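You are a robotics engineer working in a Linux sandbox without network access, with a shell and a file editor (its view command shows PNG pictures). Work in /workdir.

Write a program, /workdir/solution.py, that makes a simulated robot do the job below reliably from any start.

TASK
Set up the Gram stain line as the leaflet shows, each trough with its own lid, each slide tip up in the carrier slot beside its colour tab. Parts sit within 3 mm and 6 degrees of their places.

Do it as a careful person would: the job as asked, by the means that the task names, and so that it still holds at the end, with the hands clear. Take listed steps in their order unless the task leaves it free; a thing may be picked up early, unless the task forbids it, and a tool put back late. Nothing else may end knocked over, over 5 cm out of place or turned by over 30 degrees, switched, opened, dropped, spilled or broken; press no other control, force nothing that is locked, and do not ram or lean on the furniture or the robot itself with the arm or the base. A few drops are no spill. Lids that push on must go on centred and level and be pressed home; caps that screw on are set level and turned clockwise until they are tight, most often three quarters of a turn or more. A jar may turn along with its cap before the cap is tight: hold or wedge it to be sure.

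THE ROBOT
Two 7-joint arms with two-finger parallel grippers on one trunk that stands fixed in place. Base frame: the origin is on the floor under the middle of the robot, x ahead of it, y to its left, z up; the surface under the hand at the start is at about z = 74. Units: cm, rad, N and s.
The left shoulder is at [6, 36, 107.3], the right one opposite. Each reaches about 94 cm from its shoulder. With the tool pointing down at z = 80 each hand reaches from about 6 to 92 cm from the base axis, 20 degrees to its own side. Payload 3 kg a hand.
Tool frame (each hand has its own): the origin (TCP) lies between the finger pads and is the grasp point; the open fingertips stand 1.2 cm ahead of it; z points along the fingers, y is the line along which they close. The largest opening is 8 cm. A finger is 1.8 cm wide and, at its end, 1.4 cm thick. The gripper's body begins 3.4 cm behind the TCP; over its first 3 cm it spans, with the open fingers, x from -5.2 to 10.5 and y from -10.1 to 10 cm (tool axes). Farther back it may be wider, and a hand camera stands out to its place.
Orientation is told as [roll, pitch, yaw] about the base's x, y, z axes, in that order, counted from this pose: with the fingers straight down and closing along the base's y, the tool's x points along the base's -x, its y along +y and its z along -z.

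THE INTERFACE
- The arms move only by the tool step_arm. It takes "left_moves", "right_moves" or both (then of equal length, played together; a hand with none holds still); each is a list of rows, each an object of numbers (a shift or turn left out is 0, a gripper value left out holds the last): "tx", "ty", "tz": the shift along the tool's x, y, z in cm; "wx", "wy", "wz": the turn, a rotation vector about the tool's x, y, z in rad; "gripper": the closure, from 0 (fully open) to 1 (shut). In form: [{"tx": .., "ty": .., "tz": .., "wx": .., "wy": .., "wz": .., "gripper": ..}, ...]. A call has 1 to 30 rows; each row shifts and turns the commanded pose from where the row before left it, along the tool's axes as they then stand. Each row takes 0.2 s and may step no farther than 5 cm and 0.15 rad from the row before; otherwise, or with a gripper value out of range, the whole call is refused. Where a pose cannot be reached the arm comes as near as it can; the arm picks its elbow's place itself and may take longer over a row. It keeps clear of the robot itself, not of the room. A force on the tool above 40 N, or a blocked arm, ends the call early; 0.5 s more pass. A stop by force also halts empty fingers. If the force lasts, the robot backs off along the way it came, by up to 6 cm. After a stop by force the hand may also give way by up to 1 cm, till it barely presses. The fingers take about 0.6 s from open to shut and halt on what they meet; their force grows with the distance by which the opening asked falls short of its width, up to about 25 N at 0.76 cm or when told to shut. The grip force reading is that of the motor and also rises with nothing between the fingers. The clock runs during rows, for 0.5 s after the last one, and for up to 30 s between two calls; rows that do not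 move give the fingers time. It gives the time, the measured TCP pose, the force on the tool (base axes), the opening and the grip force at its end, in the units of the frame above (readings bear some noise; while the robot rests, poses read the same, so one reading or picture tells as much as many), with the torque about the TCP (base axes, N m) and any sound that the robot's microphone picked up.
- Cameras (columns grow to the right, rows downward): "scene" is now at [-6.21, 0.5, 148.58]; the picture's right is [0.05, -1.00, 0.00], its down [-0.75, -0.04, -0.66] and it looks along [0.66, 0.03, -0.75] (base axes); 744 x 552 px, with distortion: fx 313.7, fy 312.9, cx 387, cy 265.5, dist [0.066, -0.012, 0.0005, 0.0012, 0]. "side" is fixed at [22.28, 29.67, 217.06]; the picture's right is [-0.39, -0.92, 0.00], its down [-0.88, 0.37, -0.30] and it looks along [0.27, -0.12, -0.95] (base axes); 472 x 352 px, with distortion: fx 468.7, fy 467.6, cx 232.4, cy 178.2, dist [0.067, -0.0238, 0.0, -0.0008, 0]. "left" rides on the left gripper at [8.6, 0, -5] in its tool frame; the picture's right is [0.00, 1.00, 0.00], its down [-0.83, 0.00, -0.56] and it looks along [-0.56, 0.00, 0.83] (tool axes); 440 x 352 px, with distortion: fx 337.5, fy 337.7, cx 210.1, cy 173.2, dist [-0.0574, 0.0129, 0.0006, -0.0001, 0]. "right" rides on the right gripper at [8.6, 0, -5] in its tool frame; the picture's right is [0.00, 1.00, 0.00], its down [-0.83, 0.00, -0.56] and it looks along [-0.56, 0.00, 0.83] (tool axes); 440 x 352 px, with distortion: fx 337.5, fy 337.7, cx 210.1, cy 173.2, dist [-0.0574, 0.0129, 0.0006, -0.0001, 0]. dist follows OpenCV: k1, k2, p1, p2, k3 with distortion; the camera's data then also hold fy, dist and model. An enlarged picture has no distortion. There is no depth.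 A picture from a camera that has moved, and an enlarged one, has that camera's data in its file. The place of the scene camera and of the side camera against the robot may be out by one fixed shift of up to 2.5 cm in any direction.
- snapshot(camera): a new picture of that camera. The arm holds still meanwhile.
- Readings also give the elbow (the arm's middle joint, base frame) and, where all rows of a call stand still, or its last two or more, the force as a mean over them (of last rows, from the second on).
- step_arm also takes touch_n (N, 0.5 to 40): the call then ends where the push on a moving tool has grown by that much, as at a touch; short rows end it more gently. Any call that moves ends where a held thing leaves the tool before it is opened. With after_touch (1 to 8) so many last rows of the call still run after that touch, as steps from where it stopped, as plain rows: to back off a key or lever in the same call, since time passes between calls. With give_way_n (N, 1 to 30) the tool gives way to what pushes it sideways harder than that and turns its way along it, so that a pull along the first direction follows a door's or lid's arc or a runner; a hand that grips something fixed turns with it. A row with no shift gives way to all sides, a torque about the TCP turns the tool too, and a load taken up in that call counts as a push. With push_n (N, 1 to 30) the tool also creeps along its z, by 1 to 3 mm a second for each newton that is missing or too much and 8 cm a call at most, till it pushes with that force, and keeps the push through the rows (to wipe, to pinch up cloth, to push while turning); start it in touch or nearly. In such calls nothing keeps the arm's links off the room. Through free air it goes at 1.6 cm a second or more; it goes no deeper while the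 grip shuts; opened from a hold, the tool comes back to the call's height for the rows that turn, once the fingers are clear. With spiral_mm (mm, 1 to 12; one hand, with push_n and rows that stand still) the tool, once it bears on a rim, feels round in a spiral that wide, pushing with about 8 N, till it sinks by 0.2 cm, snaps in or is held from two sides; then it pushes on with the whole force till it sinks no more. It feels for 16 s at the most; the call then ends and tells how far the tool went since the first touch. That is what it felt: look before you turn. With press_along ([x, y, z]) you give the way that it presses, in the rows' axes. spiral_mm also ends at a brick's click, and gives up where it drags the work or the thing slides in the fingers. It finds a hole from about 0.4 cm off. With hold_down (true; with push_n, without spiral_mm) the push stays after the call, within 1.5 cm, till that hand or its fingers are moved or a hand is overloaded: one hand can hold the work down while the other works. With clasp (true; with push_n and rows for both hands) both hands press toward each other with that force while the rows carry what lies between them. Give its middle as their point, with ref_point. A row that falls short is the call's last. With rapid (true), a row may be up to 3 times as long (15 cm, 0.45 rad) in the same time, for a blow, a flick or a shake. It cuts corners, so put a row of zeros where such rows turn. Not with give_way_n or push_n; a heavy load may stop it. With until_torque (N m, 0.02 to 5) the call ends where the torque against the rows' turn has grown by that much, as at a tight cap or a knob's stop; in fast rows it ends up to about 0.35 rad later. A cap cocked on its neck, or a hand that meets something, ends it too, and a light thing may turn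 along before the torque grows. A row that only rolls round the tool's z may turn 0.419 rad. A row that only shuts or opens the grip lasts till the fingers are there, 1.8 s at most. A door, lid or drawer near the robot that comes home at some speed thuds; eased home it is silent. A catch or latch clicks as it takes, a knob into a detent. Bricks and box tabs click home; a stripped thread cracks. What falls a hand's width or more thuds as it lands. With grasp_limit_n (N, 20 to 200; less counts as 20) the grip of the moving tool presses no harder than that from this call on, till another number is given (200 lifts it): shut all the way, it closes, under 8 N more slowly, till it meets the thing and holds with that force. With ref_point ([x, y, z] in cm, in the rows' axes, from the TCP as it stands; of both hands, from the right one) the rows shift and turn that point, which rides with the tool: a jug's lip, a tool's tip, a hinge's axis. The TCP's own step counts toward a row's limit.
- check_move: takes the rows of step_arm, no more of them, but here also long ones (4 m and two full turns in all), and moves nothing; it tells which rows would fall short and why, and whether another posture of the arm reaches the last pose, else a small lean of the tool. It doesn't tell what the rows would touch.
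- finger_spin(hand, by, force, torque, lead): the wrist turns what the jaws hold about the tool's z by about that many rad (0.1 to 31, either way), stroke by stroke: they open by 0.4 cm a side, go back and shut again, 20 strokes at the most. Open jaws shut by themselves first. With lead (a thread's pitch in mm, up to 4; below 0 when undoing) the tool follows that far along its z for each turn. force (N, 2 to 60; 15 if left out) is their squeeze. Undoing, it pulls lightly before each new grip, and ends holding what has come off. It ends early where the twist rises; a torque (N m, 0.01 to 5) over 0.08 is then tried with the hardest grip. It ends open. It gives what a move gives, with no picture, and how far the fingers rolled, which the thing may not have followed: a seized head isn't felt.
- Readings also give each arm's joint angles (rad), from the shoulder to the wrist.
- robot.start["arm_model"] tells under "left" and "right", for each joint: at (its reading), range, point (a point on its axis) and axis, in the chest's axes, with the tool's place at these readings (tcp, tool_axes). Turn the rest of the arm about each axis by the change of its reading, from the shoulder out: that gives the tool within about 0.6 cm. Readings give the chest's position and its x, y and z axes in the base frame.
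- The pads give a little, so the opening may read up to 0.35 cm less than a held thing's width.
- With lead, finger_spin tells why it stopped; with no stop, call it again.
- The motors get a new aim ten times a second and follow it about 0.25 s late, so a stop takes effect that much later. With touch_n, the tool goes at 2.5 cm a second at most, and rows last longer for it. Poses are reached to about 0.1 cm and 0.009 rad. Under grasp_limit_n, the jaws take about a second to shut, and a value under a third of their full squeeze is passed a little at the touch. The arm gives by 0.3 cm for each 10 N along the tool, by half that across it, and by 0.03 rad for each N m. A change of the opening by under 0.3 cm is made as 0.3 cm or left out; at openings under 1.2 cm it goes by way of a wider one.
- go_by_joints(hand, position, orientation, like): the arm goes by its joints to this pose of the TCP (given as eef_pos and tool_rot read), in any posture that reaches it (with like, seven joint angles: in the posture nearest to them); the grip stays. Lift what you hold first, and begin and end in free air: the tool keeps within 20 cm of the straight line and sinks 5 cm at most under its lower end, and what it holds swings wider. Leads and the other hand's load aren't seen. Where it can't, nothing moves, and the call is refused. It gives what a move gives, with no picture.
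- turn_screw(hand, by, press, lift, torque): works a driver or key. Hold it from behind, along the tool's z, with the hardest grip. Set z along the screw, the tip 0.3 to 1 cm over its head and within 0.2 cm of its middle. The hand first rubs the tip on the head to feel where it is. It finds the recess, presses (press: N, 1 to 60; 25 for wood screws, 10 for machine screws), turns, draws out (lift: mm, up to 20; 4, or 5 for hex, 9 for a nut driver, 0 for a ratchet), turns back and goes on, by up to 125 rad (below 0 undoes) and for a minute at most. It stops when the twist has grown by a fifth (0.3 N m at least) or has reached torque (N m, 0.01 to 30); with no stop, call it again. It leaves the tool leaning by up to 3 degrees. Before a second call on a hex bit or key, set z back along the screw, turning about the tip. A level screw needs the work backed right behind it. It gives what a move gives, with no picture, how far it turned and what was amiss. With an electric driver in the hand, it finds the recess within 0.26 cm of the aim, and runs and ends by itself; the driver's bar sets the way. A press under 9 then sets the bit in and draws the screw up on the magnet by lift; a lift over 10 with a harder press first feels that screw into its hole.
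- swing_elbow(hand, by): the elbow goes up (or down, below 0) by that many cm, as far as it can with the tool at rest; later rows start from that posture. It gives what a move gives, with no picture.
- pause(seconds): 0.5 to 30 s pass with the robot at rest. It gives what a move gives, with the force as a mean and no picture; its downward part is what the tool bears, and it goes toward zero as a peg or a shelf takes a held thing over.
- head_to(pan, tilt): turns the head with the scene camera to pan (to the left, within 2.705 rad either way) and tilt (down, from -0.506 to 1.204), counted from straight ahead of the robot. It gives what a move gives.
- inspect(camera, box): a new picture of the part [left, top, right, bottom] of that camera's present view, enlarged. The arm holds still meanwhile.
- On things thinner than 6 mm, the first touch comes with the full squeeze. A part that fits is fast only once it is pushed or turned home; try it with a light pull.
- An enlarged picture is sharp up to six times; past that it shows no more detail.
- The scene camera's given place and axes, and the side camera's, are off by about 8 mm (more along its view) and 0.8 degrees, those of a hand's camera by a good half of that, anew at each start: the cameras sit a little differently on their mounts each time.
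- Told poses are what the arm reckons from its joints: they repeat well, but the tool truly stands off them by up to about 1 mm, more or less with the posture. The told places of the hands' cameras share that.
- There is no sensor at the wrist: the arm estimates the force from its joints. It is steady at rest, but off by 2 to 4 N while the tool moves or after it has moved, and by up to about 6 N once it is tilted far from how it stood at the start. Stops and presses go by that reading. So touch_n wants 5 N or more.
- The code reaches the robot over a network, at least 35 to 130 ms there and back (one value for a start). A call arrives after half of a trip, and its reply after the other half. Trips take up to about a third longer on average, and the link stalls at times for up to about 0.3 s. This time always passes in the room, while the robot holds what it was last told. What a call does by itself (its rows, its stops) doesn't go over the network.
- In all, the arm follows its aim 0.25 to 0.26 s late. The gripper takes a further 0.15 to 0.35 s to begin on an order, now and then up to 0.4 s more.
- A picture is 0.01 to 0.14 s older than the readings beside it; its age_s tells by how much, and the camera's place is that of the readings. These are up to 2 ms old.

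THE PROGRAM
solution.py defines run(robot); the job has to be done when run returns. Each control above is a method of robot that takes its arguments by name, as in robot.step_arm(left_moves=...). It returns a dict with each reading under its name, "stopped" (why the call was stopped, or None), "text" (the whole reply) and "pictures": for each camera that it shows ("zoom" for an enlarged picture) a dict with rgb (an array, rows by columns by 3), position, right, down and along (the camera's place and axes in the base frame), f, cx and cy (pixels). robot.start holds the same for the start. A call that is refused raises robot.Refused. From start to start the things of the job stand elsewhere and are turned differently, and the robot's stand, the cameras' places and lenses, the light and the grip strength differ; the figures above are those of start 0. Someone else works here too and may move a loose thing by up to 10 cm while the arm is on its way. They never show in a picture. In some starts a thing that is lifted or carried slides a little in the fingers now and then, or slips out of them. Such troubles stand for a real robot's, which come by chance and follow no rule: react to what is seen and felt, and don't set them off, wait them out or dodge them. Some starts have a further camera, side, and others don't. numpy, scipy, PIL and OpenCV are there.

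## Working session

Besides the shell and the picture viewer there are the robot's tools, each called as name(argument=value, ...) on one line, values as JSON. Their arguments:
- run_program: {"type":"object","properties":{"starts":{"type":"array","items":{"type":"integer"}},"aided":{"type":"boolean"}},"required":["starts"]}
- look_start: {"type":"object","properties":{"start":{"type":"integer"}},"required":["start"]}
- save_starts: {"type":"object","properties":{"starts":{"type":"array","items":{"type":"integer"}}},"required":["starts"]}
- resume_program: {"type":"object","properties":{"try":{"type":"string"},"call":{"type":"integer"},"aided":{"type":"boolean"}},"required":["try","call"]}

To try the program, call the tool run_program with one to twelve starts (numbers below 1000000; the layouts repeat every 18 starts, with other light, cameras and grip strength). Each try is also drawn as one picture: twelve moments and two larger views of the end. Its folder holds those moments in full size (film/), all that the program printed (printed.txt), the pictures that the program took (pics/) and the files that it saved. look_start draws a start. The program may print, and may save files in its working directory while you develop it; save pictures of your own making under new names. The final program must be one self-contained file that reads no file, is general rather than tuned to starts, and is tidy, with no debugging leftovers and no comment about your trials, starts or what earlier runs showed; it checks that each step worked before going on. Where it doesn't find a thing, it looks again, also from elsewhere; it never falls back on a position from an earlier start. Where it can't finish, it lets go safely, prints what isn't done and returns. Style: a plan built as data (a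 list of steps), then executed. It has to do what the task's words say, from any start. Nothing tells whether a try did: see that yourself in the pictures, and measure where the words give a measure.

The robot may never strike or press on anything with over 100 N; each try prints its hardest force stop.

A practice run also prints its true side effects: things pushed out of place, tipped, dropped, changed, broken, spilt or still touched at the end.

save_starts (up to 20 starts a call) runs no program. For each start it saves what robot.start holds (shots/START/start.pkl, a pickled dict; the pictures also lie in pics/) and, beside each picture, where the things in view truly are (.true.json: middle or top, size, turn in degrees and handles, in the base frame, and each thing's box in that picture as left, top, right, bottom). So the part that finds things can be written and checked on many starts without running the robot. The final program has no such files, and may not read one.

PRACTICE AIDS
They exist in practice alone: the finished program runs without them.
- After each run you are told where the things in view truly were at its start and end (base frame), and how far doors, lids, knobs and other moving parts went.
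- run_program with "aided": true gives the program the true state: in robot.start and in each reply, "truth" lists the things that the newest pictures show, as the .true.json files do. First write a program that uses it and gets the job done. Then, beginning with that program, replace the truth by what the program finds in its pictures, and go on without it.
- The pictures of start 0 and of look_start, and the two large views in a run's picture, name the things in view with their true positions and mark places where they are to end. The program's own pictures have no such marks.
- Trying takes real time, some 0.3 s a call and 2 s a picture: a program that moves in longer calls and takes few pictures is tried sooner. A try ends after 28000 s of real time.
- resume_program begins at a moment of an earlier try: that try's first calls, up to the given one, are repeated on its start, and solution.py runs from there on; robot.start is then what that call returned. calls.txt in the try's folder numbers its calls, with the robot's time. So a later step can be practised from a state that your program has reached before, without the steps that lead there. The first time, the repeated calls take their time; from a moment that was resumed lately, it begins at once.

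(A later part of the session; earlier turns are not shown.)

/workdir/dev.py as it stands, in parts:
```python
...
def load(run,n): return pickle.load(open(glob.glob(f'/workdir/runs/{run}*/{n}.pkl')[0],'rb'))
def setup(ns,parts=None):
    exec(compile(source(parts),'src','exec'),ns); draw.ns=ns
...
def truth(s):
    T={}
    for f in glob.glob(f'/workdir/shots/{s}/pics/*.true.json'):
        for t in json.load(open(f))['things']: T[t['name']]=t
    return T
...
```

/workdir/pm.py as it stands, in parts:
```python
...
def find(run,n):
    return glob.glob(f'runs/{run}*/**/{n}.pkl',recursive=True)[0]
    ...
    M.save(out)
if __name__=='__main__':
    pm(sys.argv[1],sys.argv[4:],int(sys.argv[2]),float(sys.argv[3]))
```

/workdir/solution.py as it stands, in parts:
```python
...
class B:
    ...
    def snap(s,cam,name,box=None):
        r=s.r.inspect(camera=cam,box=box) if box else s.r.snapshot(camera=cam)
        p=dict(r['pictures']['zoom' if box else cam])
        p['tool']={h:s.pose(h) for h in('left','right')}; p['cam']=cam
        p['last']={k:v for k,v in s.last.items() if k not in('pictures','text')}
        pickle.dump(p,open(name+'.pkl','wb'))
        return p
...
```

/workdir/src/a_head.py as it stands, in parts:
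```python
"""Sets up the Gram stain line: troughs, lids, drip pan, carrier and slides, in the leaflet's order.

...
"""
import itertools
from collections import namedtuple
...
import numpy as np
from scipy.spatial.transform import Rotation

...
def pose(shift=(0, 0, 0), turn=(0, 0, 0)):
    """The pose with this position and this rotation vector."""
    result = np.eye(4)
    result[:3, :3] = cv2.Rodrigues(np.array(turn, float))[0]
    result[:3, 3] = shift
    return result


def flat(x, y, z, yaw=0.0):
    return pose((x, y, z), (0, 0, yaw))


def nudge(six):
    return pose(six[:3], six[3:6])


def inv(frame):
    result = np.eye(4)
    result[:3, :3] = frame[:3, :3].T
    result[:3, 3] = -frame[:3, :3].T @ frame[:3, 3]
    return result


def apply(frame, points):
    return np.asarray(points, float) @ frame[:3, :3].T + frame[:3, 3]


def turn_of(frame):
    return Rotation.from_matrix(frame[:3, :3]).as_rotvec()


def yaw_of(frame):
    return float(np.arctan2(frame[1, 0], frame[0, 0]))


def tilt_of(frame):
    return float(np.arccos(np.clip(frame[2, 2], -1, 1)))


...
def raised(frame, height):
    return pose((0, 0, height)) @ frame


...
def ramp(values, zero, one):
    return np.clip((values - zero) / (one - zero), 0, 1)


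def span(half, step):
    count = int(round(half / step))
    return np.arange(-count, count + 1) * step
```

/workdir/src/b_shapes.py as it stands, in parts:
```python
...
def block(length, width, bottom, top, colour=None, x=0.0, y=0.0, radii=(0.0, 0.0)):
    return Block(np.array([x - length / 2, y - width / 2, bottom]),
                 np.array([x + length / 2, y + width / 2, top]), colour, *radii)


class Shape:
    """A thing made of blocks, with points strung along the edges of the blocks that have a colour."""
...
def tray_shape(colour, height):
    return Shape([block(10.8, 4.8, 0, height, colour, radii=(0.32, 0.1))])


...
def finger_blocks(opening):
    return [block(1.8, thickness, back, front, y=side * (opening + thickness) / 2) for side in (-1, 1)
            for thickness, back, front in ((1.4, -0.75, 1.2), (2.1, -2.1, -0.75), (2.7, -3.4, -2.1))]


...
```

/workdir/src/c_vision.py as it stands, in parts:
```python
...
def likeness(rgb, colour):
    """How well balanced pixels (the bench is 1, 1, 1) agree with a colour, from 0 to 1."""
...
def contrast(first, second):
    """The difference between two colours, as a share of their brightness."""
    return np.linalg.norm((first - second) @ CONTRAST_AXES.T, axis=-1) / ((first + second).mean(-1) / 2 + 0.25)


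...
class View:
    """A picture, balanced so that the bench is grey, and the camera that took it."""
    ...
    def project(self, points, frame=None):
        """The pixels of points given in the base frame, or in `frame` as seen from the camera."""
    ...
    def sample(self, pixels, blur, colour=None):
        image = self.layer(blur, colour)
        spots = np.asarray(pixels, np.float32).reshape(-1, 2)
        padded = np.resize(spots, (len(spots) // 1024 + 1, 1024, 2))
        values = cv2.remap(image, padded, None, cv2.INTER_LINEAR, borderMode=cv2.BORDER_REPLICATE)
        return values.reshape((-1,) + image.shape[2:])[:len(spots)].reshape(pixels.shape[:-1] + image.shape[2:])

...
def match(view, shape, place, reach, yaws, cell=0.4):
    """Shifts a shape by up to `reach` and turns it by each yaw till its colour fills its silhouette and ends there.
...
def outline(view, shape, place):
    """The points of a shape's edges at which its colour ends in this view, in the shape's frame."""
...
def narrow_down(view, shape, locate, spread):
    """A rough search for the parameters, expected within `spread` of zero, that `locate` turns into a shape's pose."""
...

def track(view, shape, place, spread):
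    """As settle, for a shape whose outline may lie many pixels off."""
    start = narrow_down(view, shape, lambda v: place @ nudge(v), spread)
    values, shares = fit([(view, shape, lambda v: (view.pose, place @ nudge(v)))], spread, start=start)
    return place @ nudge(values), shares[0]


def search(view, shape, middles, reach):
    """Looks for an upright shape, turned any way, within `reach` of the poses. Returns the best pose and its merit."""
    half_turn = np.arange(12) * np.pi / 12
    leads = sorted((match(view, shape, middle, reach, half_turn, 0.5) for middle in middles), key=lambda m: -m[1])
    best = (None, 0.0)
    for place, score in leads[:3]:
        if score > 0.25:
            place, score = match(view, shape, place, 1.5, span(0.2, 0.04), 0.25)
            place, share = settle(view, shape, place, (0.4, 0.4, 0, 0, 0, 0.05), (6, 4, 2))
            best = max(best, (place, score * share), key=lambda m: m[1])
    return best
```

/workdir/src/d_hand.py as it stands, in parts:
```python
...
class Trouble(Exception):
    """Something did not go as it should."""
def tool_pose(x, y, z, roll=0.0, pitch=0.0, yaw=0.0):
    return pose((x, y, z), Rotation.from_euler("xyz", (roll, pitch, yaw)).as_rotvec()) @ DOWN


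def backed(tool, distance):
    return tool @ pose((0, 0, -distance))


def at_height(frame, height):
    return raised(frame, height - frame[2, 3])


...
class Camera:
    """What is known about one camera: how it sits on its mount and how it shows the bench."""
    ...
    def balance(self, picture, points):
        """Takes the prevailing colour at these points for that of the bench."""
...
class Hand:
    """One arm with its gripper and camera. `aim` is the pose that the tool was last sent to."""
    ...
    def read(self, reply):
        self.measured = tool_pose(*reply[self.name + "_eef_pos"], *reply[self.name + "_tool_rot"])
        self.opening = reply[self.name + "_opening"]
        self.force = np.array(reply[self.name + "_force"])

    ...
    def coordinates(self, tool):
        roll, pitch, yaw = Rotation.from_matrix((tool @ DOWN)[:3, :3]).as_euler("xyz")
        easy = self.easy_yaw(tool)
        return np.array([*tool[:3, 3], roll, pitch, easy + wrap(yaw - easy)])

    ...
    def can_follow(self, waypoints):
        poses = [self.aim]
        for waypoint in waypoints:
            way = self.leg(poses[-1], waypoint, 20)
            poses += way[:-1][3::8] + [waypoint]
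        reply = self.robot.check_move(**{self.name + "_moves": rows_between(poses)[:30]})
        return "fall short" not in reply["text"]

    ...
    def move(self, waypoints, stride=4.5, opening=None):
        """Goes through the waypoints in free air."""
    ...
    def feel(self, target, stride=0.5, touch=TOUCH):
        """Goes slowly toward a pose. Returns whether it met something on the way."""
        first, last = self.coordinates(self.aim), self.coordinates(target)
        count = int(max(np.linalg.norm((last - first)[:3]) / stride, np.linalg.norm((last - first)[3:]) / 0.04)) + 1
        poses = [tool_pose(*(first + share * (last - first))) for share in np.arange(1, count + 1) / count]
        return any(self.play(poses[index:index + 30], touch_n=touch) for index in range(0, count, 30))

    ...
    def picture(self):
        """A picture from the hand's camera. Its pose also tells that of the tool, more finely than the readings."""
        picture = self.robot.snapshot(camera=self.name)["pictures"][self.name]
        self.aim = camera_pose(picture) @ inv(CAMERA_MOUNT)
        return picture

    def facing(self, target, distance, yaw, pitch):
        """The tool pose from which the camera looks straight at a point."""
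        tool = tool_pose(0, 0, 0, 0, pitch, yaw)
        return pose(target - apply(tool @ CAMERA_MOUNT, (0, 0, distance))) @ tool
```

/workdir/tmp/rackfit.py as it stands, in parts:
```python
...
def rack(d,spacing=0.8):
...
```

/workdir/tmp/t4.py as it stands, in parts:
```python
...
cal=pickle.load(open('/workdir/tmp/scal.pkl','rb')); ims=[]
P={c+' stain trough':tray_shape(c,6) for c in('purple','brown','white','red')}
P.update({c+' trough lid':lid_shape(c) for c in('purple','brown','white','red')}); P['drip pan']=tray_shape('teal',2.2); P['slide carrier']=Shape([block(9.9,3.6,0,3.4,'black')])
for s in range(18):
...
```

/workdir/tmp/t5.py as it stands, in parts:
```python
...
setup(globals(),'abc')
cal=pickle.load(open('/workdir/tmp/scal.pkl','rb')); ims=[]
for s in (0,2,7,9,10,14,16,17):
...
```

```bash
cd /workdir; python - <<'EOF'
s=open('/workdir/src/c_vision.py').read()
a=s.index('def track('); b=s.index('def search(')
s=s[:a]+'''def track(view, shape, place, spread, pivot=None):
    """As settle, for a shape whose outline may lie many pixels off. The spread is along the axes of the pivot."""
    pivot = place if pivot is None else pivot
    offset = inv(pivot) @ place
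    start = narrow_down(view, shape, lambda v: pivot @ nudge(v) @ offset, spread)
    values, shares = fit([(view, shape, lambda v: (view.pose, pivot @ nudge(v) @ offset))], spread, start=start)
    return pivot @ nudge(values) @ offset, shares[0]


def read_colours(view, patches, names):
    """Shares out the colour names among patches of points. Returns them in that order, and the poorest likeness."""
    table = np.array([[view.sample(view.project(patch), 1.0, name).mean() for name in names] for patch in patches])
    rows, columns = linear_sum_assignment(-table)
    return [names[column] for column in columns], table[rows, columns].min()


'''+s[b:]
open('/workdir/src/c_vision.py','w').write(s)
s=open('/workdir/src/a_head.py').read()
s=s.replace("from scipy.spatial","from scipy.optimize import linear_sum_assignment\nfrom scipy.spatial").replace("import itertools","import heapq\nimport itertools")
open('/workdir/src/a_head.py','w').write(s)
EOF
cat > src/e_parts.py <<'EOF'
# ---------------------------------------------------------------- the parts

HALF_TURN = flat(0, 0, 0, np.pi)
FINGER_ROOM = 1.4

Grip = namedtuple("Grip", "tcp width cost")
# entry: how deep the part sinks into its seat; squeeze: the limit of the grip force.
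Kind = namedtuple("Kind", "make_shape grips entry squeeze")


def grips(width, tips, offsets, yaw=0.0, cost=0.0):
    """Ways to take a part by two faces `width` apart, with the fingertips down to the height `tips` on it."""
    result = []
    for offset, lean in itertools.product(offsets, (0, -0.1, 0.1, -0.2, 0.2, -0.3, 0.3, -0.42, 0.42)):
        tcp = tool_pose(offset, 0, tips + 1.2 * np.cos(lean) + 0.9 * abs(np.sin(lean)), 0, lean, yaw)
        result += [Grip(side @ tcp, width, cost + 3 * abs(lean) + 0.1 * abs(offset)) for side in (np.eye(4), HALF_TURN)]
    return result


KINDS = {
    "trough": Kind(lambda colour: tray_shape(colour, 6.0), grips(4.8, 4.1, (0, -1.7, 1.7, -3.3, 3.3)), RIM, 200),
    "lid": Kind(lid_shape, grips(1.4, 1.25, (0, -0.8, 0.8)) + grips(3.6, 1.25, (0,), np.pi / 2, 0.8), 0.7, 200),
    "drip pan": Kind(lambda colour: tray_shape(colour, 2.2),
                     grips(4.8, 1.35, (0, -3.3, 3.3)) + grips(0.3, 1.35, (-5.25, 5.25), np.pi / 2), RIM, 200),
    "carrier": Kind(lambda colour: Shape([block(9.9, 3.6, 0, 3.4, colour)]),
                    grips(3.6, 2.2, (0, -2, 2, -3.7, 3.7)), 1.9, 200),
    "slide": Kind(slide_shape, grips(2.6, 5.95, (0,)), 3.0, 20),
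}

# The part of this kind and colour goes to `seat`, which is a pose on the rack, once `after` is in its place.
Step = namedtuple("Step", "kind colour seat after")


def make_plan(tab_colours):
    """The leaflet's steps. The slides go in from the far slot to the near one, each beside the tab of its colour."""
    stains = list(zip(("purple", "brown", "white", "red"), BAYS))
    return ([Step("trough", colour, flat(0, bay, 0), None) for colour, bay in stains]
            + [Step("lid", colour, flat(0, bay, 5.3), ("trough", colour)) for colour, bay in stains]
            + [Step("drip pan", "teal", flat(0, BAYS[4], 0), None),
               Step("carrier", "black", flat(0, BAYS[4], 0.3), ("drip pan", "teal"))]
            + [Step("slide", colour, flat(slot, BAYS[4], 0.7), ("carrier", "black"))
               for colour, slot in zip(tab_colours, SLOTS)])


class Part:
    """A loose part, its step of the plan, and where it was last seen (None if that is not known)."""

    def __init__(self, step):
        self.step, self.kind = step, KINDS[step.kind]
        self.name = f"{step.colour} {step.kind}"
        self.shape = self.kind.make_shape(step.colour)
        self.is_slide = step.kind == "slide"
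        self.place = None
        self.seated = False


def lowest(shape, place):
    return apply(place, shape.corners)[..., 2].min()


def highest(shape, place):
    return apply(place, shape.corners)[..., 2].max()


def turned_like(place, reference):
    """The pose, or the same turned end for end, whichever is more like the reference."""
    return place if place[:3, 0] @ reference[:3, 0] >= 0 else place @ HALF_TURN


EOF
cat > src/f_scene.py <<'EOF'
# ---------------------------------------------------------------- the bench

TIP_COLOURS = ["white", "orange", "yellow", "blue", "pink", "green"]
# Views of the rack for a hand's camera: how far toward the hand's side it looks, distance, yaw and pitch.
RACK_VIEWS = [(0, 44, 0, 0.1), (8, 24, 0, -0.35), (8, 24, 1.1, 0), (8, 24, 0, 0.4), (8, 24, -1.1, 0), (2, 19, 0, 0)]
# Points of bare bench and the middles of the patches in which parts are looked for, in the rack's frame.
BARE_BENCH = np.array([(x, y, -PLATE) for x in np.arange(-17, 10, 1.0) for y in np.arange(-45, 45, 1.0)
                       if x < -9 or x > 7 or abs(y) > 24])
PATCHES = [[(x, y) for x in (-11, 8, 27) for y in (side - 18, side, side + 18)] for side in (44, 0, -44)]


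class Scene:
    """The robot, and what it knows of the bench."""

    def __init__(self, robot):
        self.robot = robot
        self.hands = [Hand(robot, "left"), Hand(robot, "right")]
        self.head = Camera()
        self.overview = robot.start["pictures"]["scene"]
        self.rack = self.stand = self.leaflet = None
        self.parts = {}

    def level(self):
        return self.rack[2, 3] - PLATE if self.rack is not None else BENCH_HEIGHT

    def things(self, without=None):
        """Shape and pose of all that is known to stand on the bench."""
        known = [(RACK, self.rack), (RACK_PLATE, self.rack), (STAND, self.stand), (LEAFLET, self.leaflet)]
        known += [(part.shape, part.place) for part in self.parts.values() if part is not without]
        return [(shape, place) for shape, place in known if place is not None]

    def clearance(self, shape, place, without=None):
        return min([gap(shape, place, *thing) for thing in self.things(without)], default=3.0)

    def route(self, hand, start, end, load=None, held=None):
        """The two corners of the lowest way from start to end that passes clear over everything."""
        bodies = [(hand.shape(), np.eye(4))]
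        floor = self.level() + 9
        if load is not None:
            bodies.append((load.shape, held))
            floor = 1 + max([highest(part.shape, part.place) for part in self.parts.values() if part is not load
                             and part.place is not None and not part.seated and not part.is_slide],
                            default=self.level() + 1)
        for rise in range(20):
            corners = [raised(tool, max(0, rise + floor - min(lowest(shape, tool @ offset) for shape, offset in bodies)))
                       for tool in (start, end)]
            if all(self.clearance(shape, tool @ offset, load) > 1.0
                   for tool in hand.leg(*corners, 2.0) for shape, offset in bodies):
                break
        return corners

    def travel(self, hand, end, opening=None):
        """Takes an empty hand to a pose above the things, with the other hand out of its way."""
        for other in self.hands:
            if other is not hand:
                self.park(other)
        hand.move(self.route(hand, hand.aim, end) + [end], opening=opening)

    def park(self, hand):
        if np.linalg.norm(hand.aim - hand.rest) > 1:
            hand.move(self.route(hand, hand.aim, hand.rest) + [hand.rest], opening=FULL_OPENING)

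    def look(self, hand):
        view = hand.camera.view(hand.picture())
        view.things = self.things() + [(Shape(finger_blocks(hand.opening)), hand.aim)]
        return view

    def zoom(self, points):
        """An enlarged picture from the head that holds these points."""
        whole = self.head.view(self.overview)
        pixels = whole.project(points)
        low = pixels.min(0).clip(0, whole.size - 41)
        high = pixels.max(0).clip(low + 40, whole.size - 1)
        return self.robot.inspect(camera="scene", box=[int(edge) for edge in (*low, *high)])["pictures"]["zoom"]

    def watch(self, frame, half_x, half_y, height):
        """A view from the head of the space that stands on this rectangle."""
        box = list(itertools.product((-half_x, half_x), (-half_y, half_y), (0, height)))
        view = self.head.view(self.zoom(apply(frame, box)))
        view.things = self.things()
        return view

    def find_rack(self):
        """Finds the rack roughly in the head's picture; the head turns if it isn't there."""
        pan, tilt = self.robot.start["head pan, tilt"]
        for turn in (0, 0.6, -0.6):
            if turn:
                self.robot.head_to(pan=pan + turn, tilt=tilt)
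            self.overview = self.robot.snapshot(camera="scene")["pictures"]["scene"]
            middle = flat(0, 0, 0, pan + turn) @ flat(55, 0, BENCH_HEIGHT + PLATE)
            self.head.balance(self.overview, apply(middle, BARE_BENCH))
            place, score = match(self.head.view(self.overview), RACK, pose(middle[:3, 3]), 35, span(0.5, 0.05), 0.3)
            self.head.balance(self.overview, apply(place, BARE_BENCH))
            view = self.watch(place, 14, 30, 2)
            place, score = match(view, RACK, place, 9, span(0.06, 0.015), 0.25)
            place, share = settle(view, RACK, place, (0.5, 0.5, 0, 0, 0, 0.03))
            if score * share > 0.2:
                self.rack = place
                return
        raise Trouble("the rack was not found")

    def calibrate(self, hand, first):
        """Finds how a hand's camera sits by looking at the rack from several sides. The first hand also places the rack."""
        pictures = []
        for aside, distance, yaw, pitch in RACK_VIEWS:
            tool = hand.facing(apply(self.rack, (0, aside * hand.side, 0)), distance, yaw_of(self.rack) + yaw, pitch)
            if np.isfinite(hand.strain(tool)) and hand.can_follow([tool]):
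                self.travel(hand, tool)
                pictures.append(hand.picture())
                if len(pictures) == 1:
                    hand.camera.balance(pictures[0], apply(self.rack, BARE_BENCH))
                    if first:
                        self.rack = match(hand.camera.view(pictures[0]), RACK, self.rack, 7, span(0.06, 0.015), 0.25)[0]
                        hand.camera.balance(pictures[0], apply(self.rack, BARE_BENCH))
        views = [hand.camera.view(picture) for picture in pictures]
        for view in views:
            view.things = [(Shape(finger_blocks(hand.opening)), view.told @ inv(CAMERA_MOUNT))]
        rack_spread = (1.5, 1.5, 0.1, 0.02) if first else (0.15, 0.15, 0.05, 0.003)
        values, shares = fit([(view, RACK, lambda v, view=view: (view.told @ nudge(v), self.rack @ flat(*v[6:])))
                              for view in views], (0.5, 0.5, 0.6, 0.012, 0.012, 0.012, *rack_spread), (16, 10, 6, 4, 3, 2))
        if len(views) < 3 or np.median(shares) < 0.5:
            raise Trouble(f"the {hand.name} camera could not be calibrated")
        hand.camera.correction = nudge(values)
        if first:
            self.rack = self.rack @ flat(*values[6:])
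        self.park(hand)

    def calibrate_head(self):
        view = self.watch(self.rack, 16, 30, 2)
        apparent = match(view, RACK, self.rack, 7, span(0.06, 0.015), 0.25)[0]
        rough = inv(view.told) @ self.rack @ inv(apparent) @ view.told
        view.pose = view.told @ rough
        values, _ = fit([(view, RACK, lambda v: (view.told @ rough @ nudge(v), self.rack))],
                        (1.5, 1.5, 1.5, 0.015, 0.015, 0.015), (6, 4, 3, 2))
        self.head.correction = rough @ nudge(values)
        self.head.balance(self.overview, apply(self.rack, BARE_BENCH))

    def find_stand(self):
        """Finds the slide stand and the leaflet, and reads the colours of the tabs and of the slides."""
        behind = at_height(self.rack @ flat(14, 0, 0), self.level())
        view = self.watch(behind @ flat(14, 0, 0), 20, 36, 24)
        leaflet, score = match(view, LEAFLET, behind @ flat(10, 0, 0) @ LEAFLET_LEAN, 18, span(0.4, 0.05), 0.8)
        if score > 0.3:
            upright = leaflet @ inv(LEAFLET_LEAN)
            self.leaflet = track(view, LEAFLET, leaflet, (0.8, 0.8, 0, 0, 0.02, 0.04), upright)[0]
        view = self.watch(behind @ flat(-4, 0, 0), 14, 27, 8)
        stand = match(view, STAND, behind, 10, span(0.3, 0.03), 0.3)[0]
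        stand, share = settle(view, STAND, stand, (0.4, 0.4, 0, 0, 0, 0.02), (6, 4, 2))
        dots = np.array(list(itertools.product((-0.2, 0, 0.2), (-0.6, 0, 0.6))))
        tabs = [apply(self.rack, [(x + a, TAB_ROW + b, 1.0) for a, b in dots]) for x in SLOTS]
        tips = [apply(stand, [(0, y + b, SLIDE_FOOT + 6.5 + a) for a, b in dots]) for y in HOLDERS]
        (tab_colours, tab_likeness), (tip_colours, tip_likeness) = (read_colours(view, patches, TIP_COLOURS)
                                                                    for patches in (tabs, tips))
        if min(share, tab_likeness, tip_likeness) < 0.25:
            raise Trouble("the slide stand or the colour tabs could not be made out")
        self.stand = stand
        return tab_colours, tip_colours

    def survey(self):
        """Looks over the bench with the head for all parts that belong neither on the rack nor in the stand just now."""
        for hand in self.hands:
            self.park(hand)
        wanted = [part for part in self.parts.values() if not part.seated and not part.is_slide]
        for part in wanted:
            part.place = None
        regions = []
        for patches in PATCHES:
            middles = [at_height(self.rack @ flat(x, y, 0), self.level()) for x, y in patches]
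            regions.append((self.watch(middles[4], 30, 30, 6), middles))
        for part in wanted:
            finds = []
            for view, middles in regions:
                view.things = self.things()
                finds.append(search(view, part.shape, middles, 10))
            place, merit = max(finds, key=lambda find: find[1])
            if merit > 0.3:
                part.place = place


EOF
cat > src/g_job.py <<'EOF'
# ---------------------------------------------------------------- handling

LOOK_BACK = 8.0
ATTEMPTS = 6

Transfer = namedtuple("Transfer", "hand grip goal")


class Job(Scene):
    """Carries out the plan."""

    def prepare(self):
        for hand in self.hands:
            self.park(hand)
        self.find_rack()
        for hand in self.hands:
            self.calibrate(hand, first=hand is self.hands[0])
        self.calibrate_head()
        tab_colours, tip_colours = self.find_stand()
        self.parts = {(step.kind, step.colour): Part(step) for step in make_plan(tab_colours)}
        for colour, y in zip(tip_colours, HOLDERS):
            self.parts["slide", colour].place = self.stand @ flat(0, y, SLIDE_FOOT)
        self.survey()

    def goal(self, part):
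        """Where a part belongs. The slides follow the carrier, which has some play in the pan."""
        if not part.is_slide:
            return self.rack @ part.step.seat
        carrier = self.parts[part.step.after]
        return turned_like(carrier.place, self.rack) @ inv(carrier.step.seat) @ part.step.seat

    def crowding(self, part, place, grip):
        """How tight it is for the gripper to take or leave a part at this pose: infinite if there is no room."""
        tool = place @ grip.tcp
        way = [backed(tool, distance) for distance in (0, 2.5, 5, LOOK_BACK)]
        fingers = Shape(finger_blocks(grip.width + FINGER_ROOM))
        finger_gap = min(self.clearance(fingers, frame, part) for frame in way[:2])
        palm_gap = min(gap(PALM, tool, part.shape, place), lowest(PALM, tool) - self.level(),
                       *(self.clearance(PALM, frame, part) for frame in way))
        if finger_gap < 0.1 or palm_gap < 0.35:
            return np.inf
        return float(ramp(finger_gap, 0.8, 0.1) + 2 * ramp(palm_gap, 1.5, 0.35))

    def transfers(self, part, origin, goal, hands):
        """Yields the ways in which one hand can take a part from origin to goal, the best first."""
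        queue = []
        for hand, grip, end in itertools.product(hands, part.kind.grips, (goal, goal @ HALF_TURN)):
            tools = [origin @ grip.tcp, end @ grip.tcp]
            strain = sum(max(hand.strain(tool), hand.strain(raised(tool, 8))) for tool in tools)
            winding = abs(hand.coordinates(tools[0])[5] - hand.coordinates(tools[1])[5])
            camera_beyond = tools[1][:3, 0] @ self.rack[:3, 0] > 0.5
            cost = grip.cost + strain + 0.1 * winding + camera_beyond * (6 if part.is_slide else 0.7)
            if np.isfinite(cost):
                queue.append((cost, len(queue), False, Transfer(hand, grip, end)))
        heapq.heapify(queue)
        while queue:
            cost, number, complete, transfer = heapq.heappop(queue)
            if complete:
                yield transfer
                continue
            for place in (transfer.goal, origin):
                cost += self.crowding(part, place, transfer.grip) if np.isfinite(cost) else 0
            if np.isfinite(cost):
                heapq.heappush(queue, (cost, number, True, transfer))

    def choose(self, part, goal, hands):
        """The best transfer that the arm can really follow, or None."""
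        for transfer in itertools.islice(self.transfers(part, part.place, goal, hands), 30):
            hand, grip, end = transfer
            for other in self.hands:
                if other is not hand:
                    self.park(other)
            take, leave = part.place @ grip.tcp, end @ grip.tcp
            over = backed(take, LOOK_BACK)
            waypoints = self.route(hand, hand.aim, over)[1:] + [take]
            if hand.can_follow(waypoints + self.route(hand, take, leave, part, inv(grip.tcp)) + [leave]):
                return transfer
        return None

    def relay(self, part, goal):
        """A transfer to a free spot of the bench from which the other hand can finish the step, or None."""
        for hand in self.hands:
            self.park(hand)
        view = self.watch(self.rack, 24, 48, 0)
        spots = [at_height(self.rack @ flat(x, y, 0, yaw), self.level()) for x in (-13.5, -6, 2)
                 for y in range(-36, 37, 3) for yaw in (0, np.pi / 2)]
        footprint = [(x, y, 0) for x in span(7, 1) for y in span(4, 1)]
        for spot in sorted(spots, key=lambda spot: abs(spot[1, 3])):
            colours = view.sample(view.project(apply(spot, footprint)), 1.5)
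            if self.clearance(part.shape, spot, part) < 2.5 or np.quantile(contrast(colours, np.ones(3)), 0.97) > 0.35:
                continue
            for first, second in (self.hands, self.hands[::-1]):
                if next(self.transfers(part, spot, goal, [second]), None):
                    transfer = self.choose(part, spot, [first])
                    if transfer:
                        return transfer
        return None

    def spot_part(self, hand, part):
        """Measures a part from above with the hand's camera. Returns whether it is about where it was expected."""
        view, expected = self.look(hand), part.place
        if part.is_slide:
            place, share = track(view, part.shape, expected, (0.2, 0.2, 0.1, 0.015, 0.04, 0.03))
        elif tilt_of(expected) > 0.03 or expected[2, 3] > self.level() + 0.3:
            place, share = track(view, part.shape, expected, (0.3, 0.3, 0.2, 0.04, 0.04, 0.04))
        else:
            place = match(view, part.shape, expected, 2.5, span(0.15, 0.03), 0.15)[0]
            place, share = settle(view, part.shape, place, (0.3, 0.3, 0.05, 0, 0, 0.04), (7, 4, 3, 2))
        if share < 0.5:
            part.place = None
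            raise Trouble("it is not where it was")
        part.place = place
        shift = inv(expected) @ place
        return np.linalg.norm(shift[:3, 3]) < 1.5 and np.linalg.norm(turn_of(shift)) < 0.12

    def pick(self, hand, part, grip):
        """Takes hold of a part. Returns False if it has been moved so far that the grip must be chosen anew."""
        self.travel(hand, backed(part.place @ grip.tcp, LOOK_BACK), grip.width + FINGER_ROOM)
        if not self.spot_part(hand, part):
            return False
        tool = part.place @ grip.tcp
        hand.move([backed(tool, LOOK_BACK - 1)])
        if hand.feel(tool):
            if np.linalg.norm(hand.aim[:3, 3] - tool[:3, 3]) > 0.5:
                raise Trouble("the hand met something on its way down")
            hand.move([backed(hand.aim, 0.2)])
        hand.grip(0, grasp_limit_n=part.kind.squeeze)
        if not max(grip.width - 0.45, 0.1) < hand.opening < grip.width + 0.3:
            raise Trouble("the fingers did not close on it")
        hand.load, hand.held = part, inv(hand.aim) @ part.place
        part.place, part.seated = None, False
        return True

    def check_hold(self, hand):
        """Measures how the load sits in the fingers. Returns the view, in which the load is now known."""
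        view, shape = self.look(hand), hand.load.shape
        for spread in ((0.15, 0.08, 0.15, 0.008, 0.03, 0.008), (0.9, 0.08, 0.6, 0.008, 0.15, 0.008)):
            place, share = track(view, shape, hand.aim @ hand.held, spread, hand.aim)
            if share > 0.55:
                hand.held = inv(hand.aim) @ place
                view.things.append((shape, place))
                return view
        raise Trouble("it is not seen in the hand")

    def drift(self, view, part):
        """How far what is to bear a part is seen to stand from its reckoned place, as a motion in the base frame."""
        pivot = pose(self.goal(part)[:3, 3])
        if part.is_slide:
            carrier = self.parts[part.step.after]
            bearers, spread = [(carrier.shape, carrier.place)], (0.2, 0.25, 0.05, 0.02)
        else:
            bearers, spread = [(RACK, self.rack)], (0.15, 0.15, 0.05, 0.002)
            bearers += [(other.shape, other.place) for other in self.parts.values() if other.seated
                        and other is not part and other.step.kind in ("trough", "drip pan")]
        values, _ = fit([(view, shape, lambda v, place=place: (view.pose, pivot @ flat(*v) @ inv(pivot) @ place))
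                         for shape, place in bearers], spread, (10, 6, 3, 2))
        return pivot @ flat(*values) @ inv(pivot)

    def carry(self, hand, goal):
        """Carries the load to above a pose, and looks how it has fared."""
        corners = self.route(hand, hand.aim, goal @ inv(hand.held), hand.load, hand.held)
        hand.move(corners, 3.5)
        self.check_hold(hand)
        hand.move([at_height(goal, (corners[1] @ hand.held)[2, 3]) @ inv(hand.held)], 2)

    def insert(self, hand, goal):
        """Lowers the load into its seat, lined up with what the hand's camera shows of both."""
        part = hand.load
        hover = part.kind.entry + 0.7
        if hand.feel(raised(goal, hover) @ inv(hand.held)):
            raise Trouble("it met something above its place")
        for _ in range(4):
            for _ in range(3):
                view = self.check_hold(hand)
                seat = self.drift(view, part) @ goal
                off = np.linalg.norm((hand.aim @ hand.held - seat)[:2, 3])
                hand.move([raised(seat, hover) @ inv(hand.held)], 1)
                if off < 0.2:
                    break
            for touch in (TOUCH, 16):
                hand.feel(raised(seat, -0.3) @ inv(hand.held), 0.25, touch)
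                short = (hand.measured @ hand.held - seat)[2, 3]
                if short < 0.25:
                    return
                if part.is_slide or short > part.kind.entry - 0.2:
                    break
            hand.move([raised(seat, hover) @ inv(hand.held)], 1)
        raise Trouble("it does not go into its place")

    def set_down(self, hand, goal):
        """Lowers the load till it stands."""
        if not hand.feel(raised(goal, 0.8) @ inv(hand.held)):
            hand.feel(raised(goal, -0.3) @ inv(hand.held), 0.25)

    def release(self, hand):
        part = hand.load
        part.place = hand.measured @ hand.held
        hand.load = None
        hand.grip(min(hand.opening + FINGER_ROOM, FULL_OPENING))
        hand.move([backed(hand.aim, LOOK_BACK)], 2.5)

    def inspect_seat(self, view, part):
        """Measures a part against its seat, and notes whether it sits there."""
        drift = self.drift(view, part)
        goal = self.goal(part)
        spread = (0.1, 0.1, 0.2, 0.02, 0.04, 0.03) if part.is_slide else (0.15, 0.15, 0.25, 0.03, 0.03, 0.02)
        place, share = track(view, part.shape, drift @ goal, spread)
        error = inv(drift @ goal) @ place
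        play, lean = (0.35, 0.09) if part.is_slide or part.step.kind == "carrier" else (0.2, 0.035)
        part.seated = (share > 0.5 and np.abs(error[:2, 3]).max() < play and error[2, 3] < 0.3 and tilt_of(error) < lean)
        if not part.seated:
            part.place = place if share > 0.5 else None
        elif part.step.kind == "carrier":
            part.place = goal @ flat(*error[:2, 3], 0, yaw_of(error))
        else:
            part.place = goal

    def attempt(self, part):
        """One try at bringing a part to its place, or nearer to the hand that can reach that place."""
        if part.place is None:
            self.survey()
        if part.place is None:
            raise Trouble("it was not found")
        direct = self.choose(part, self.goal(part), self.hands)
        transfer = direct or self.relay(part, self.goal(part))
        if transfer is None:
            raise Trouble("no hand can take it to its place")
        hand, grip, goal = transfer
        if not self.pick(hand, part, grip):
            return
        self.carry(hand, goal)
        if direct:
            self.insert(hand, goal)
        else:
            self.set_down(hand, goal)
        self.release(hand)
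        if direct:
            self.inspect_seat(self.look(hand), part)
        else:
            part.place = at_height(flat(*part.place[:3, 3], yaw_of(part.place)), self.level())

    def recover(self, part):
        """After a trouble: leaves both hands empty and clear of the things."""
        for hand in self.hands:
            if np.linalg.norm(hand.aim - hand.rest) > 1:
                hand.load = None
                hand.grip(min(hand.opening + FINGER_ROOM, FULL_OPENING))
                hand.move([backed(hand.aim, 5)], 2)
        if not part.is_slide:
            part.place = None

    def do_step(self, part):
        for _ in range(ATTEMPTS):
            try:
                self.attempt(part)
            except Trouble as trouble:
                print(f"{part.name}: {trouble}")
                self.recover(part)
            if part.seated:
                return

    def execute(self):
        self.prepare()
        for part in self.parts.values():
            if part.step.after is None or self.parts[part.step.after].seated:
                self.do_step(part)
        for hand in self.hands:
            self.park(hand)


def run(robot):
    job = Job(robot)
    job.execute()
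    missing = [part.name for part in job.parts.values() if not part.seated]
    print("Not done: " + ", ".join(missing) if missing else "The stain line is set up.")
EOF
cat > devtail.py <<'EOF'


# ================================================================ dev hooks
import pickle as _pk, os as _os, time as _tm, traceback as _tb
from PIL import Image as _I, ImageDraw as _D
np.set_printoptions(precision=2, suppress=True, linewidth=200)
_S = dict(n=0, clock=0, pic=0, t0=_tm.time(), rec=[])
def _log(*a):
    with open('log.txt', 'a') as f: print('%5.1f' % _S['clock'], *a, file=f)
def _pp(T):
    if T is None: return 'None'
    e = Rotation.from_matrix(T[:3, :3]).as_euler('xyz'); return '[%.2f %.2f %.2f|%.3f %.3f %.3f]' % (*T[:3, 3], *e)
class _Proxy:
    def __init__(s, r): s._r = r; s.start = r.start; s.Refused = r.Refused
    def __getattr__(s, name):
        def call(**kw):
            rep = getattr(s._r, name)(**kw); _S['n'] += 1
            _S['clock'] = rep.get('clock', _S['clock'])
            _S['rec'].append((name, kw, rep))
            with open('rec.pk', 'ab') as f: _pk.dump((name, kw, rep), f)
            _S['rec'].clear()
            if name == 'step_arm':
                h = 'left' if 'left_moves' in kw else 'right'
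                _log('  #%d' % _S['n'], h[0], len(kw[h + '_moves']), {k: v for k, v in kw.items() if 'moves' not in k} or '', rep[h + '_eef_pos'], rep[h + '_tool_rot'], 'F', rep[h + '_force'], 'o', rep[h + '_opening'], (rep['stopped'] or '')[-60:], [str(v) for k, v in rep.items() if 'sound' in k or 'hear' in k] or '')
            elif name == 'check_move' and 'short' in rep['text']: _log('  #%d check' % _S['n'], rep['text'])
            return rep
        return call
def _draw(view, items, tag):
    im = np.clip(view.rgb * 150, 0, 255); I = _I.fromarray((255 * (im / 255) ** 0.8).astype(np.uint8)); d = _D.Draw(I)
    for sh, pl in items:
        line = outline(view, sh, pl)
        if len(line.points):
            for u, v in view.project(apply(pl, line.points)): d.point([u + .5, v + .5], fill=(0, 255, 0))
    if view.size[0] == 440: I = I.rotate(180)
    _D.Draw(I).text((2, 2), '%d %s' % (_S['n'], tag), fill=(255, 255, 0)); _os.makedirs('ov', exist_ok=True)
    _S['pic'] += 1; I.save('ov/%03d_%03d_%s.jpg' % (_S['n'], _S['pic'], tag), quality=88)
_track, _settle, _fit = track, settle, fit
def track(view, shape, place, spread, pivot=None):
    r = _track(view, shape, place, spread, pivot); pv = place if pivot is None else pivot
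    _log('    track', shape.colours[-1], _pp(inv(pv) @ r[0] @ inv(place) @ pv), '%.2f' % r[1]); _draw(view, [(shape, r[0])], 'track'); return r
def settle(view, shape, place, spread, reaches=(4, 3, 2)):
    r = _settle(view, shape, place, spread, reaches)
    if view.size[0] == 440 or len(shape.blocks) > 5: _log('    settle', shape.colours[-1], _pp(r[0]), '%.2f' % r[1]); _draw(view, [(shape, r[0])], 'settle')
    return r
def fit(sights, spread, reaches=(5, 3, 2), start=None):
    r = _fit(sights, spread, reaches, start)
    if len(spread) != 6 or spread[0] == 1.5: _log('    fit', np.array2string(r[0], precision=3), np.array(r[1]))
    return r
def _wrap(cls, name, show=None):
    f = getattr(cls, name)
    def g(self, *a, **k):
        t = _tm.process_time(); r = f(self, *a, **k)
        _log(name, *[x.name for x in a if hasattr(x, 'name')], show(self, r, *a) if show else '', '(%.1fs)' % (_tm.process_time() - t)); return r
    setattr(cls, name, g)
_wrap(Scene, 'find_rack', lambda s, r: _pp(s.rack)); _wrap(Scene, 'calibrate', lambda s, r, h: (_pp(s.rack), h.camera.bench_colour))
_wrap(Scene, 'find_stand', lambda s, r: (r, _pp(s.stand), _pp(s.leaflet)))
_wrap(Scene, 'survey', lambda s, r: ''.join('\n        %s %s' % (p.name, _pp(p.place)) for p in s.parts.values() if not p.seated and not p.is_slide))
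_wrap(Job, 'choose', lambda s, r, *a: r and (r.hand.name, r.grip.width, _pp(r.goal @ r.grip.tcp @ DOWN), _pp(a[0].place @ r.grip.tcp @ DOWN)))
_wrap(Job, 'inspect_seat', lambda s, r, v, p: (p.seated, _pp(p.place))); _wrap(Job, 'relay'); _wrap(Job, 'recover')
_run = run
def run(robot):
    _pk.dump(robot.start, open('rec.pk', 'wb'))
    try: _run(_Proxy(robot))
    except Exception: print(_tb.format_exc()); _log(_tb.format_exc())
    print('clock', _S['clock'], 'real %.0f' % (_tm.time() - _S['t0']), 'calls', _S['n'])
EOF
cat > build.sh <<'EOF'
#!/bin/bash
cd /workdir; cat src/*.py > solution.py; if [ "$1" != final ]; then cat devtail.py >> solution.py; fi; python -m py_compile solution.py && python -m pyflakes solution.py 2>/dev/null | head
EOF
chmod +x build.sh; ./build.sh; python -c "
import time;t=time.time();import solution;print(time.time()-t)"
```

```text
1.2253947257995605
```

```bash
cd /workdir; cat > tmp/plan.py <<'EOF'
import sys; sys.path.insert(0,'/workdir')
from dev import *
setup(globals())
cal=pickle.load(open('/workdir/tmp/scal.pkl','rb'))
class Fake:
    def __init__(s,st): s.start=st
def world(s):
    C,col,R=cal[s]; v=View(start(s)['pictures']['scene'],C,col); T=truth(s)
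    j=Job(Fake(start(s))); j.rack=R; j.stand=flat(R[0,3]+12.2,R[1,3]-1.15,74)
    L,sc=match(v,LEAFLET,flat(R[0,3]+24,R[1,3],74)@LEAFLET_LEAN,18,span(.4,.05),.8)
    L,sh=track(v,LEAFLET,L,(.8,.8,0,0,.02,.04),L@inv(LEAFLET_LEAN)); j.leaflet=L
    j.parts={(st.kind,st.colour):Part(st) for st in make_plan(TIP_COLOURS)}
    for (k,c),p in j.parts.items():
        n={'trough':c+' stain trough','lid':c+' trough lid','drip pan':'drip pan','carrier':'slide carrier','slide':c+'-tipped slide'}[k]; t=T[n]
        p.place=flat(*t['centre'][:2],74.8 if k=='slide' else 74,0 if k=='slide' else np.radians(t['yaw']+90))
    return j,(L[:2,3]-j.stand[:2,3]).round(0),round(yaw_of(L),2),round(sc,2),round(sh,2)
if __name__=='__main__':
  for s in range(18):
    j,*info=world(s); t0=time.time(); out=[]
    for p in j.parts.values():
        t=next(j.transfers(p,p.place,j.goal(p),j.hands),None)
        if t is None: out.append('RELAY')
        else:
            e=Rotation.from_matrix((t.grip.tcp@DOWN)[:3,:3]).as_euler('xyz'); far=(t.goal@t.grip.tcp)[0,0]>.5
            out.append(t.hand.name[0].upper()+('%+.1f'%e[1] if abs(e[1])>.01 else '')+('@%.0f'%(t.goal@t.grip.tcp-t.goal)[0,3] if abs(t.grip.tcp[0,3])>.1 else '')+('x' if t.grip.width==3.6 and p.step.kind=='lid' else '')+('f' if far else ''))
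        p.place=j.goal(p); p.seated=True
    print(s,*info,' '.join(out),'%.0fs'%(time.time()-t0))
EOF
python tmp/plan.py
```

```text
0 [10.  1.] 0.01 0.74 0.88 R-0.3@-3 RELAY RELAY RELAY L R-0.1@-1 L L L+0.1@-5 RELAY L-0.1 L L R L L 8s
1 [  8. -14.] 0.04 0.67 0.46 R@-2 RELAY RELAY RELAY L R Lx R R-0.2@-5 RELAY R R-0.2 R-0.2 R L-0.2 R-0.1 11s
2 [13.  4.] -0.15 0.62 0.83 R RELAY RELAY RELAY L R L R L+0.1@-5 RELAY R L-0.1 L R L R 10s
3 [  9. -10.] 0.1 0.52 0.77 R RELAY RELAY RELAY L R L-0.1x R@-1 L+0.1@-5 RELAY R R R R L R 13s
4 [ 15. -16.] 0.29 0.47 0.3 R RELAY RELAY RELAY L R Lx R R-0.2@-5 RELAY R R-0.1 R R L-0.1 R 14s
5 [11. -8.] 0.27 0.58 0.7 R@-2 RELAY RELAY RELAY L-0.1@-1 R Lx R R-0.2@-5 RELAY R R-0.2 R-0.2 R L-0.2 R-0.1 10s
6 [12. -4.] -0.2 0.73 0.91 RELAY RELAY RELAY RELAY L-0.3 R-0.4@-1 L+0.1x R L+0.1@-5 RELAY L+0.4f L-0.2 L-0.2 R-0.2 L-0.2 L-0.3 8s
7 [11. -2.] 0.19 0.65 0.78 R RELAY RELAY RELAY L R@1 Lx L L+0.1@-5 RELAY L L L L L R 16s
8 [12.  2.] 0.02 0.37 0.72 R RELAY RELAY RELAY L R Lx L L+0.1@-5 RELAY R R R R R R 12s
9 [  7. -15.] -0.0 0.6 0.52 R-0.3@-3 RELAY RELAY RELAY L L-0.1@-1 L R L+0.1@-5 RELAY L L L R L L 10s
10 [ 7. -9.] -0.04 0.54 0.88 R RELAY RELAY RELAY L R L@-1 R L+0.1@-5 RELAY R R-0.1 R R L-0.1 R 11s
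11 [  8. -12.] 0.03 0.64 0.62 R RELAY RELAY RELAY L R Lx R L+0.1@-5 RELAY R L-0.1 L R L R 9s
12 [10. -4.] -0.21 0.63 0.6 R RELAY RELAY RELAY L R L-0.1x R L+0.1@-5 RELAY R R-0.1 R R L-0.1 R 12s
13 [  9. -11.] 0.04 0.67 0.84 R@-2 RELAY RELAY RELAY L R L@1 R R-0.2@-5 RELAY R R-0.2 R-0.2 R L-0.2 R-0.1 8s
14 [15. -8.] -0.03 0.53 0.8 R-0.3@-3 RELAY RELAY RELAY L R-0.1@-1 Lx R L+0.1@-5 RELAY L-0.1 L L R L L 12s
15 [6. 1.] -0.02 0.44 0.7 R RELAY RELAY RELAY L R L@-1 L L+0.1@-5 RELAY L L L R L R 14s
16 [11. -5.] 0.11 0.61 0.84 R RELAY RELAY RELAY L R Lx R L+0.1@-5 RELAY R R R R L R 10s
17 [ 9. -0.] -0.22 0.63 0.78 R-0.1@-3 RELAY RELAY RELAY L R L R L+0.1@-5 RELAY R L L R L L 10s
```

```bash
cd /workdir; python - <<'EOF'
s=open('src/b_shapes.py').read()
s=s.replace('''    return [block(1.8, thickness, back, front, y=side * (opening + thickness) / 2) for side in (-1, 1)
            for thickness, back, front in ((1.4, -0.75, 1.2), (2.1, -2.1, -0.75), (2.7, -3.4, -2.1))]''','''    taper = ((1.4, -0.9, 1.2), (1.8, -1.7, -0.9), (2.25, -2.6, -1.7), (2.7, -3.4, -2.6))
    return [block(1.8, thickness, back, front, y=side * (opening + thickness) / 2)
            for side in (-1, 1) for thickness, back, front in taper]''')
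open('src/b_shapes.py','w').write(s)
EOF
sed -i 's/^FINGER_ROOM = 1.4/FINGER_ROOM = 1.2/' src/e_parts.py; ./build.sh; python tmp/plan.py
```

```text
0 [10.  1.] 0.01 0.74 0.88 R-0.3@-3 L R L L R-0.1@-1 L L L+0.1@-5 RELAY L L L R L L 8s
1 [  8. -14.] 0.04 0.67 0.46 R@-2 L R L@-3 L R Lx R R-0.2@-5 RELAY R R-0.2 R-0.2 R L-0.2 R-0.1 8s
2 [13.  4.] -0.15 0.62 0.83 R L R L L R L R L+0.1@-5 RELAY R L-0.1 L R L R 7s
3 [  9. -10.] 0.1 0.52 0.77 R L R@-2 L L R L-0.1x R@-1 L+0.1@-5 RELAY R R R R L R 9s
4 [ 15. -16.] 0.29 0.47 0.3 R R R L L R Lx R R-0.2@-5 RELAY R R-0.1 R R L-0.1 R 6s
5 [11. -8.] 0.27 0.58 0.7 R@-2 L R L@-3 L-0.1@-1 R Lx R R-0.2@-5 RELAY R R-0.2 R-0.2 R L-0.2 R-0.1 6s
6 [12. -4.] -0.2 0.73 0.91 RELAY L R-0.1@-3 L L-0.3 R-0.4@-1 L+0.1x R L+0.1@-5 RELAY L+0.4f L-0.2 L-0.2 R-0.2 L-0.1 L-0.3 6s
7 [11. -2.] 0.19 0.65 0.78 R L R L+0.1@3 L R@1 Lx L L+0.1@-5 L+0.2@-4f R R R L L R 9s
8 [12.  2.] 0.02 0.37 0.72 R R R L+0.4@3 L R Lx L L+0.1@-5 L+0.2@4 R R R R R R 8s
9 [  7. -15.] -0.0 0.6 0.52 R-0.3@-3 L@2 R L L L-0.1@-1 L R L+0.1@-5 L+0.2@4 L L L R L L 8s
10 [ 7. -9.] -0.04 0.54 0.88 R L R L L R L@-1 R L+0.1@-5 RELAY R R-0.1 R R L-0.1 R 8s
11 [  8. -12.] 0.03 0.64 0.62 R L R L L R Lx R L+0.1@-5 RELAY R L-0.1 L R L R 7s
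12 [10. -4.] -0.21 0.63 0.6 R L R L L R L-0.1x R L+0.1@-5 RELAY R R-0.1 R R L-0.1 R 9s
13 [  9. -11.] 0.04 0.67 0.84 R@-2 L R L@-3 L R L@1 R R-0.2@-5 RELAY R R-0.2 R-0.2 R L-0.2 R-0.1 7s
14 [15. -8.] -0.03 0.53 0.8 R-0.3@-3 L R L L R-0.1@-1 Lx R L+0.1@-5 L+0.2@4 L L L R L L 9s
15 [6. 1.] -0.02 0.44 0.7 R L R L@2 L R L@-1 L L+0.1@-5 L+0.2@4 R R L R L R 10s
16 [11. -5.] 0.11 0.61 0.84 R R R L L R Lx R L+0.1@-5 RELAY R R R R L R 9s
17 [ 9. -0.] -0.22 0.63 0.78 R-0.1@-3 L R L L R L R L+0.1@-5 L+0.2@4 R L L R L L 10s
```

```bash
cd /workdir; cat > tmp/p2.py <<'EOF'
exec(open('/workdir/tmp/plan.py').read().split("if __name__")[0])
j,*_=world(0)
for p in j.parts.values():
    if p.step.kind=='carrier': break
    p.place=j.goal(p); p.seated=True
G=j.goal(p)
for off in(-3.7,-4.0):
  for yaw in (0,np.pi):
    for lean in(0,-.1,-.2,-.3,-.42):
        tcp=pose((off,0,2.2+1.2*np.cos(lean)+.9*abs(np.sin(lean))),(0,lean,0))@flat(0,0,0,yaw)@DOWN; tool=G@tcp
        f=Shape(finger_blocks(3.6+FINGER_ROOM))
        print(off,round(yaw),lean,'fing',[round(j.clearance(f,backed(tool,d),p),2) for d in(0,2.5)],'palm',[round(j.clearance(PALM,backed(tool,d),p),2) for d in(0,2.5)],round(gap(PALM,tool,p.shape,G),2))
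EOF
python tmp/p2.py
```

```text
-3.7 0 0 fing [0.1, 1.28] palm [0.0, 1.7] 3.0
-3.7 0 -0.1 fing [0.1, 1.27] palm [0.2, 2.01] 3.0
-3.7 0 -0.2 fing [0.1, 1.23] palm [0.57, 2.39] 3.0
-3.7 0 -0.3 fing [0.1, 1.17] palm [0.62, 2.81] 3.0
-3.7 0 -0.42 fing [0.1, 1.15] palm [0.57, 3.0] 3.0
-3.7 3 0 fing [0.1, 1.28] palm [0.0, 1.7] 3.0
-3.7 3 -0.1 fing [0.1, 1.27] palm [0.2, 2.01] 3.0
-3.7 3 -0.2 fing [0.1, 1.23] palm [0.57, 2.39] 3.0
-3.7 3 -0.3 fing [0.1, 1.17] palm [0.62, 2.81] 3.0
-3.7 3 -0.42 fing [0.1, 1.15] palm [0.57, 3.0] 3.0
-4.0 0 0 fing [0.1, 1.28] palm [0.15, 1.71] 3.0
-4.0 0 -0.1 fing [0.1, 1.27] palm [0.5, 2.1] 3.0
-4.0 0 -0.2 fing [0.1, 1.24] palm [0.73, 2.54] 3.0
-4.0 0 -0.3 fing [0.1, 1.22] palm [0.71, 3.0] 3.0
-4.0 0 -0.42 fing [0.1, 1.22] palm [0.69, 3.0] 3.0
-4.0 3 0 fing [0.1, 1.28] palm [0.15, 1.71] 3.0
-4.0 3 -0.1 fing [0.1, 1.27] palm [0.5, 2.1] 3.0
-4.0 3 -0.2 fing [0.1, 1.24] palm [0.73, 2.54] 3.0
-4.0 3 -0.3 fing [0.1, 1.22] palm [0.71, 3.0] 3.0
-4.0 3 -0.42 fing [0.1, 1.22] palm [0.69, 3.0] 3.0
```

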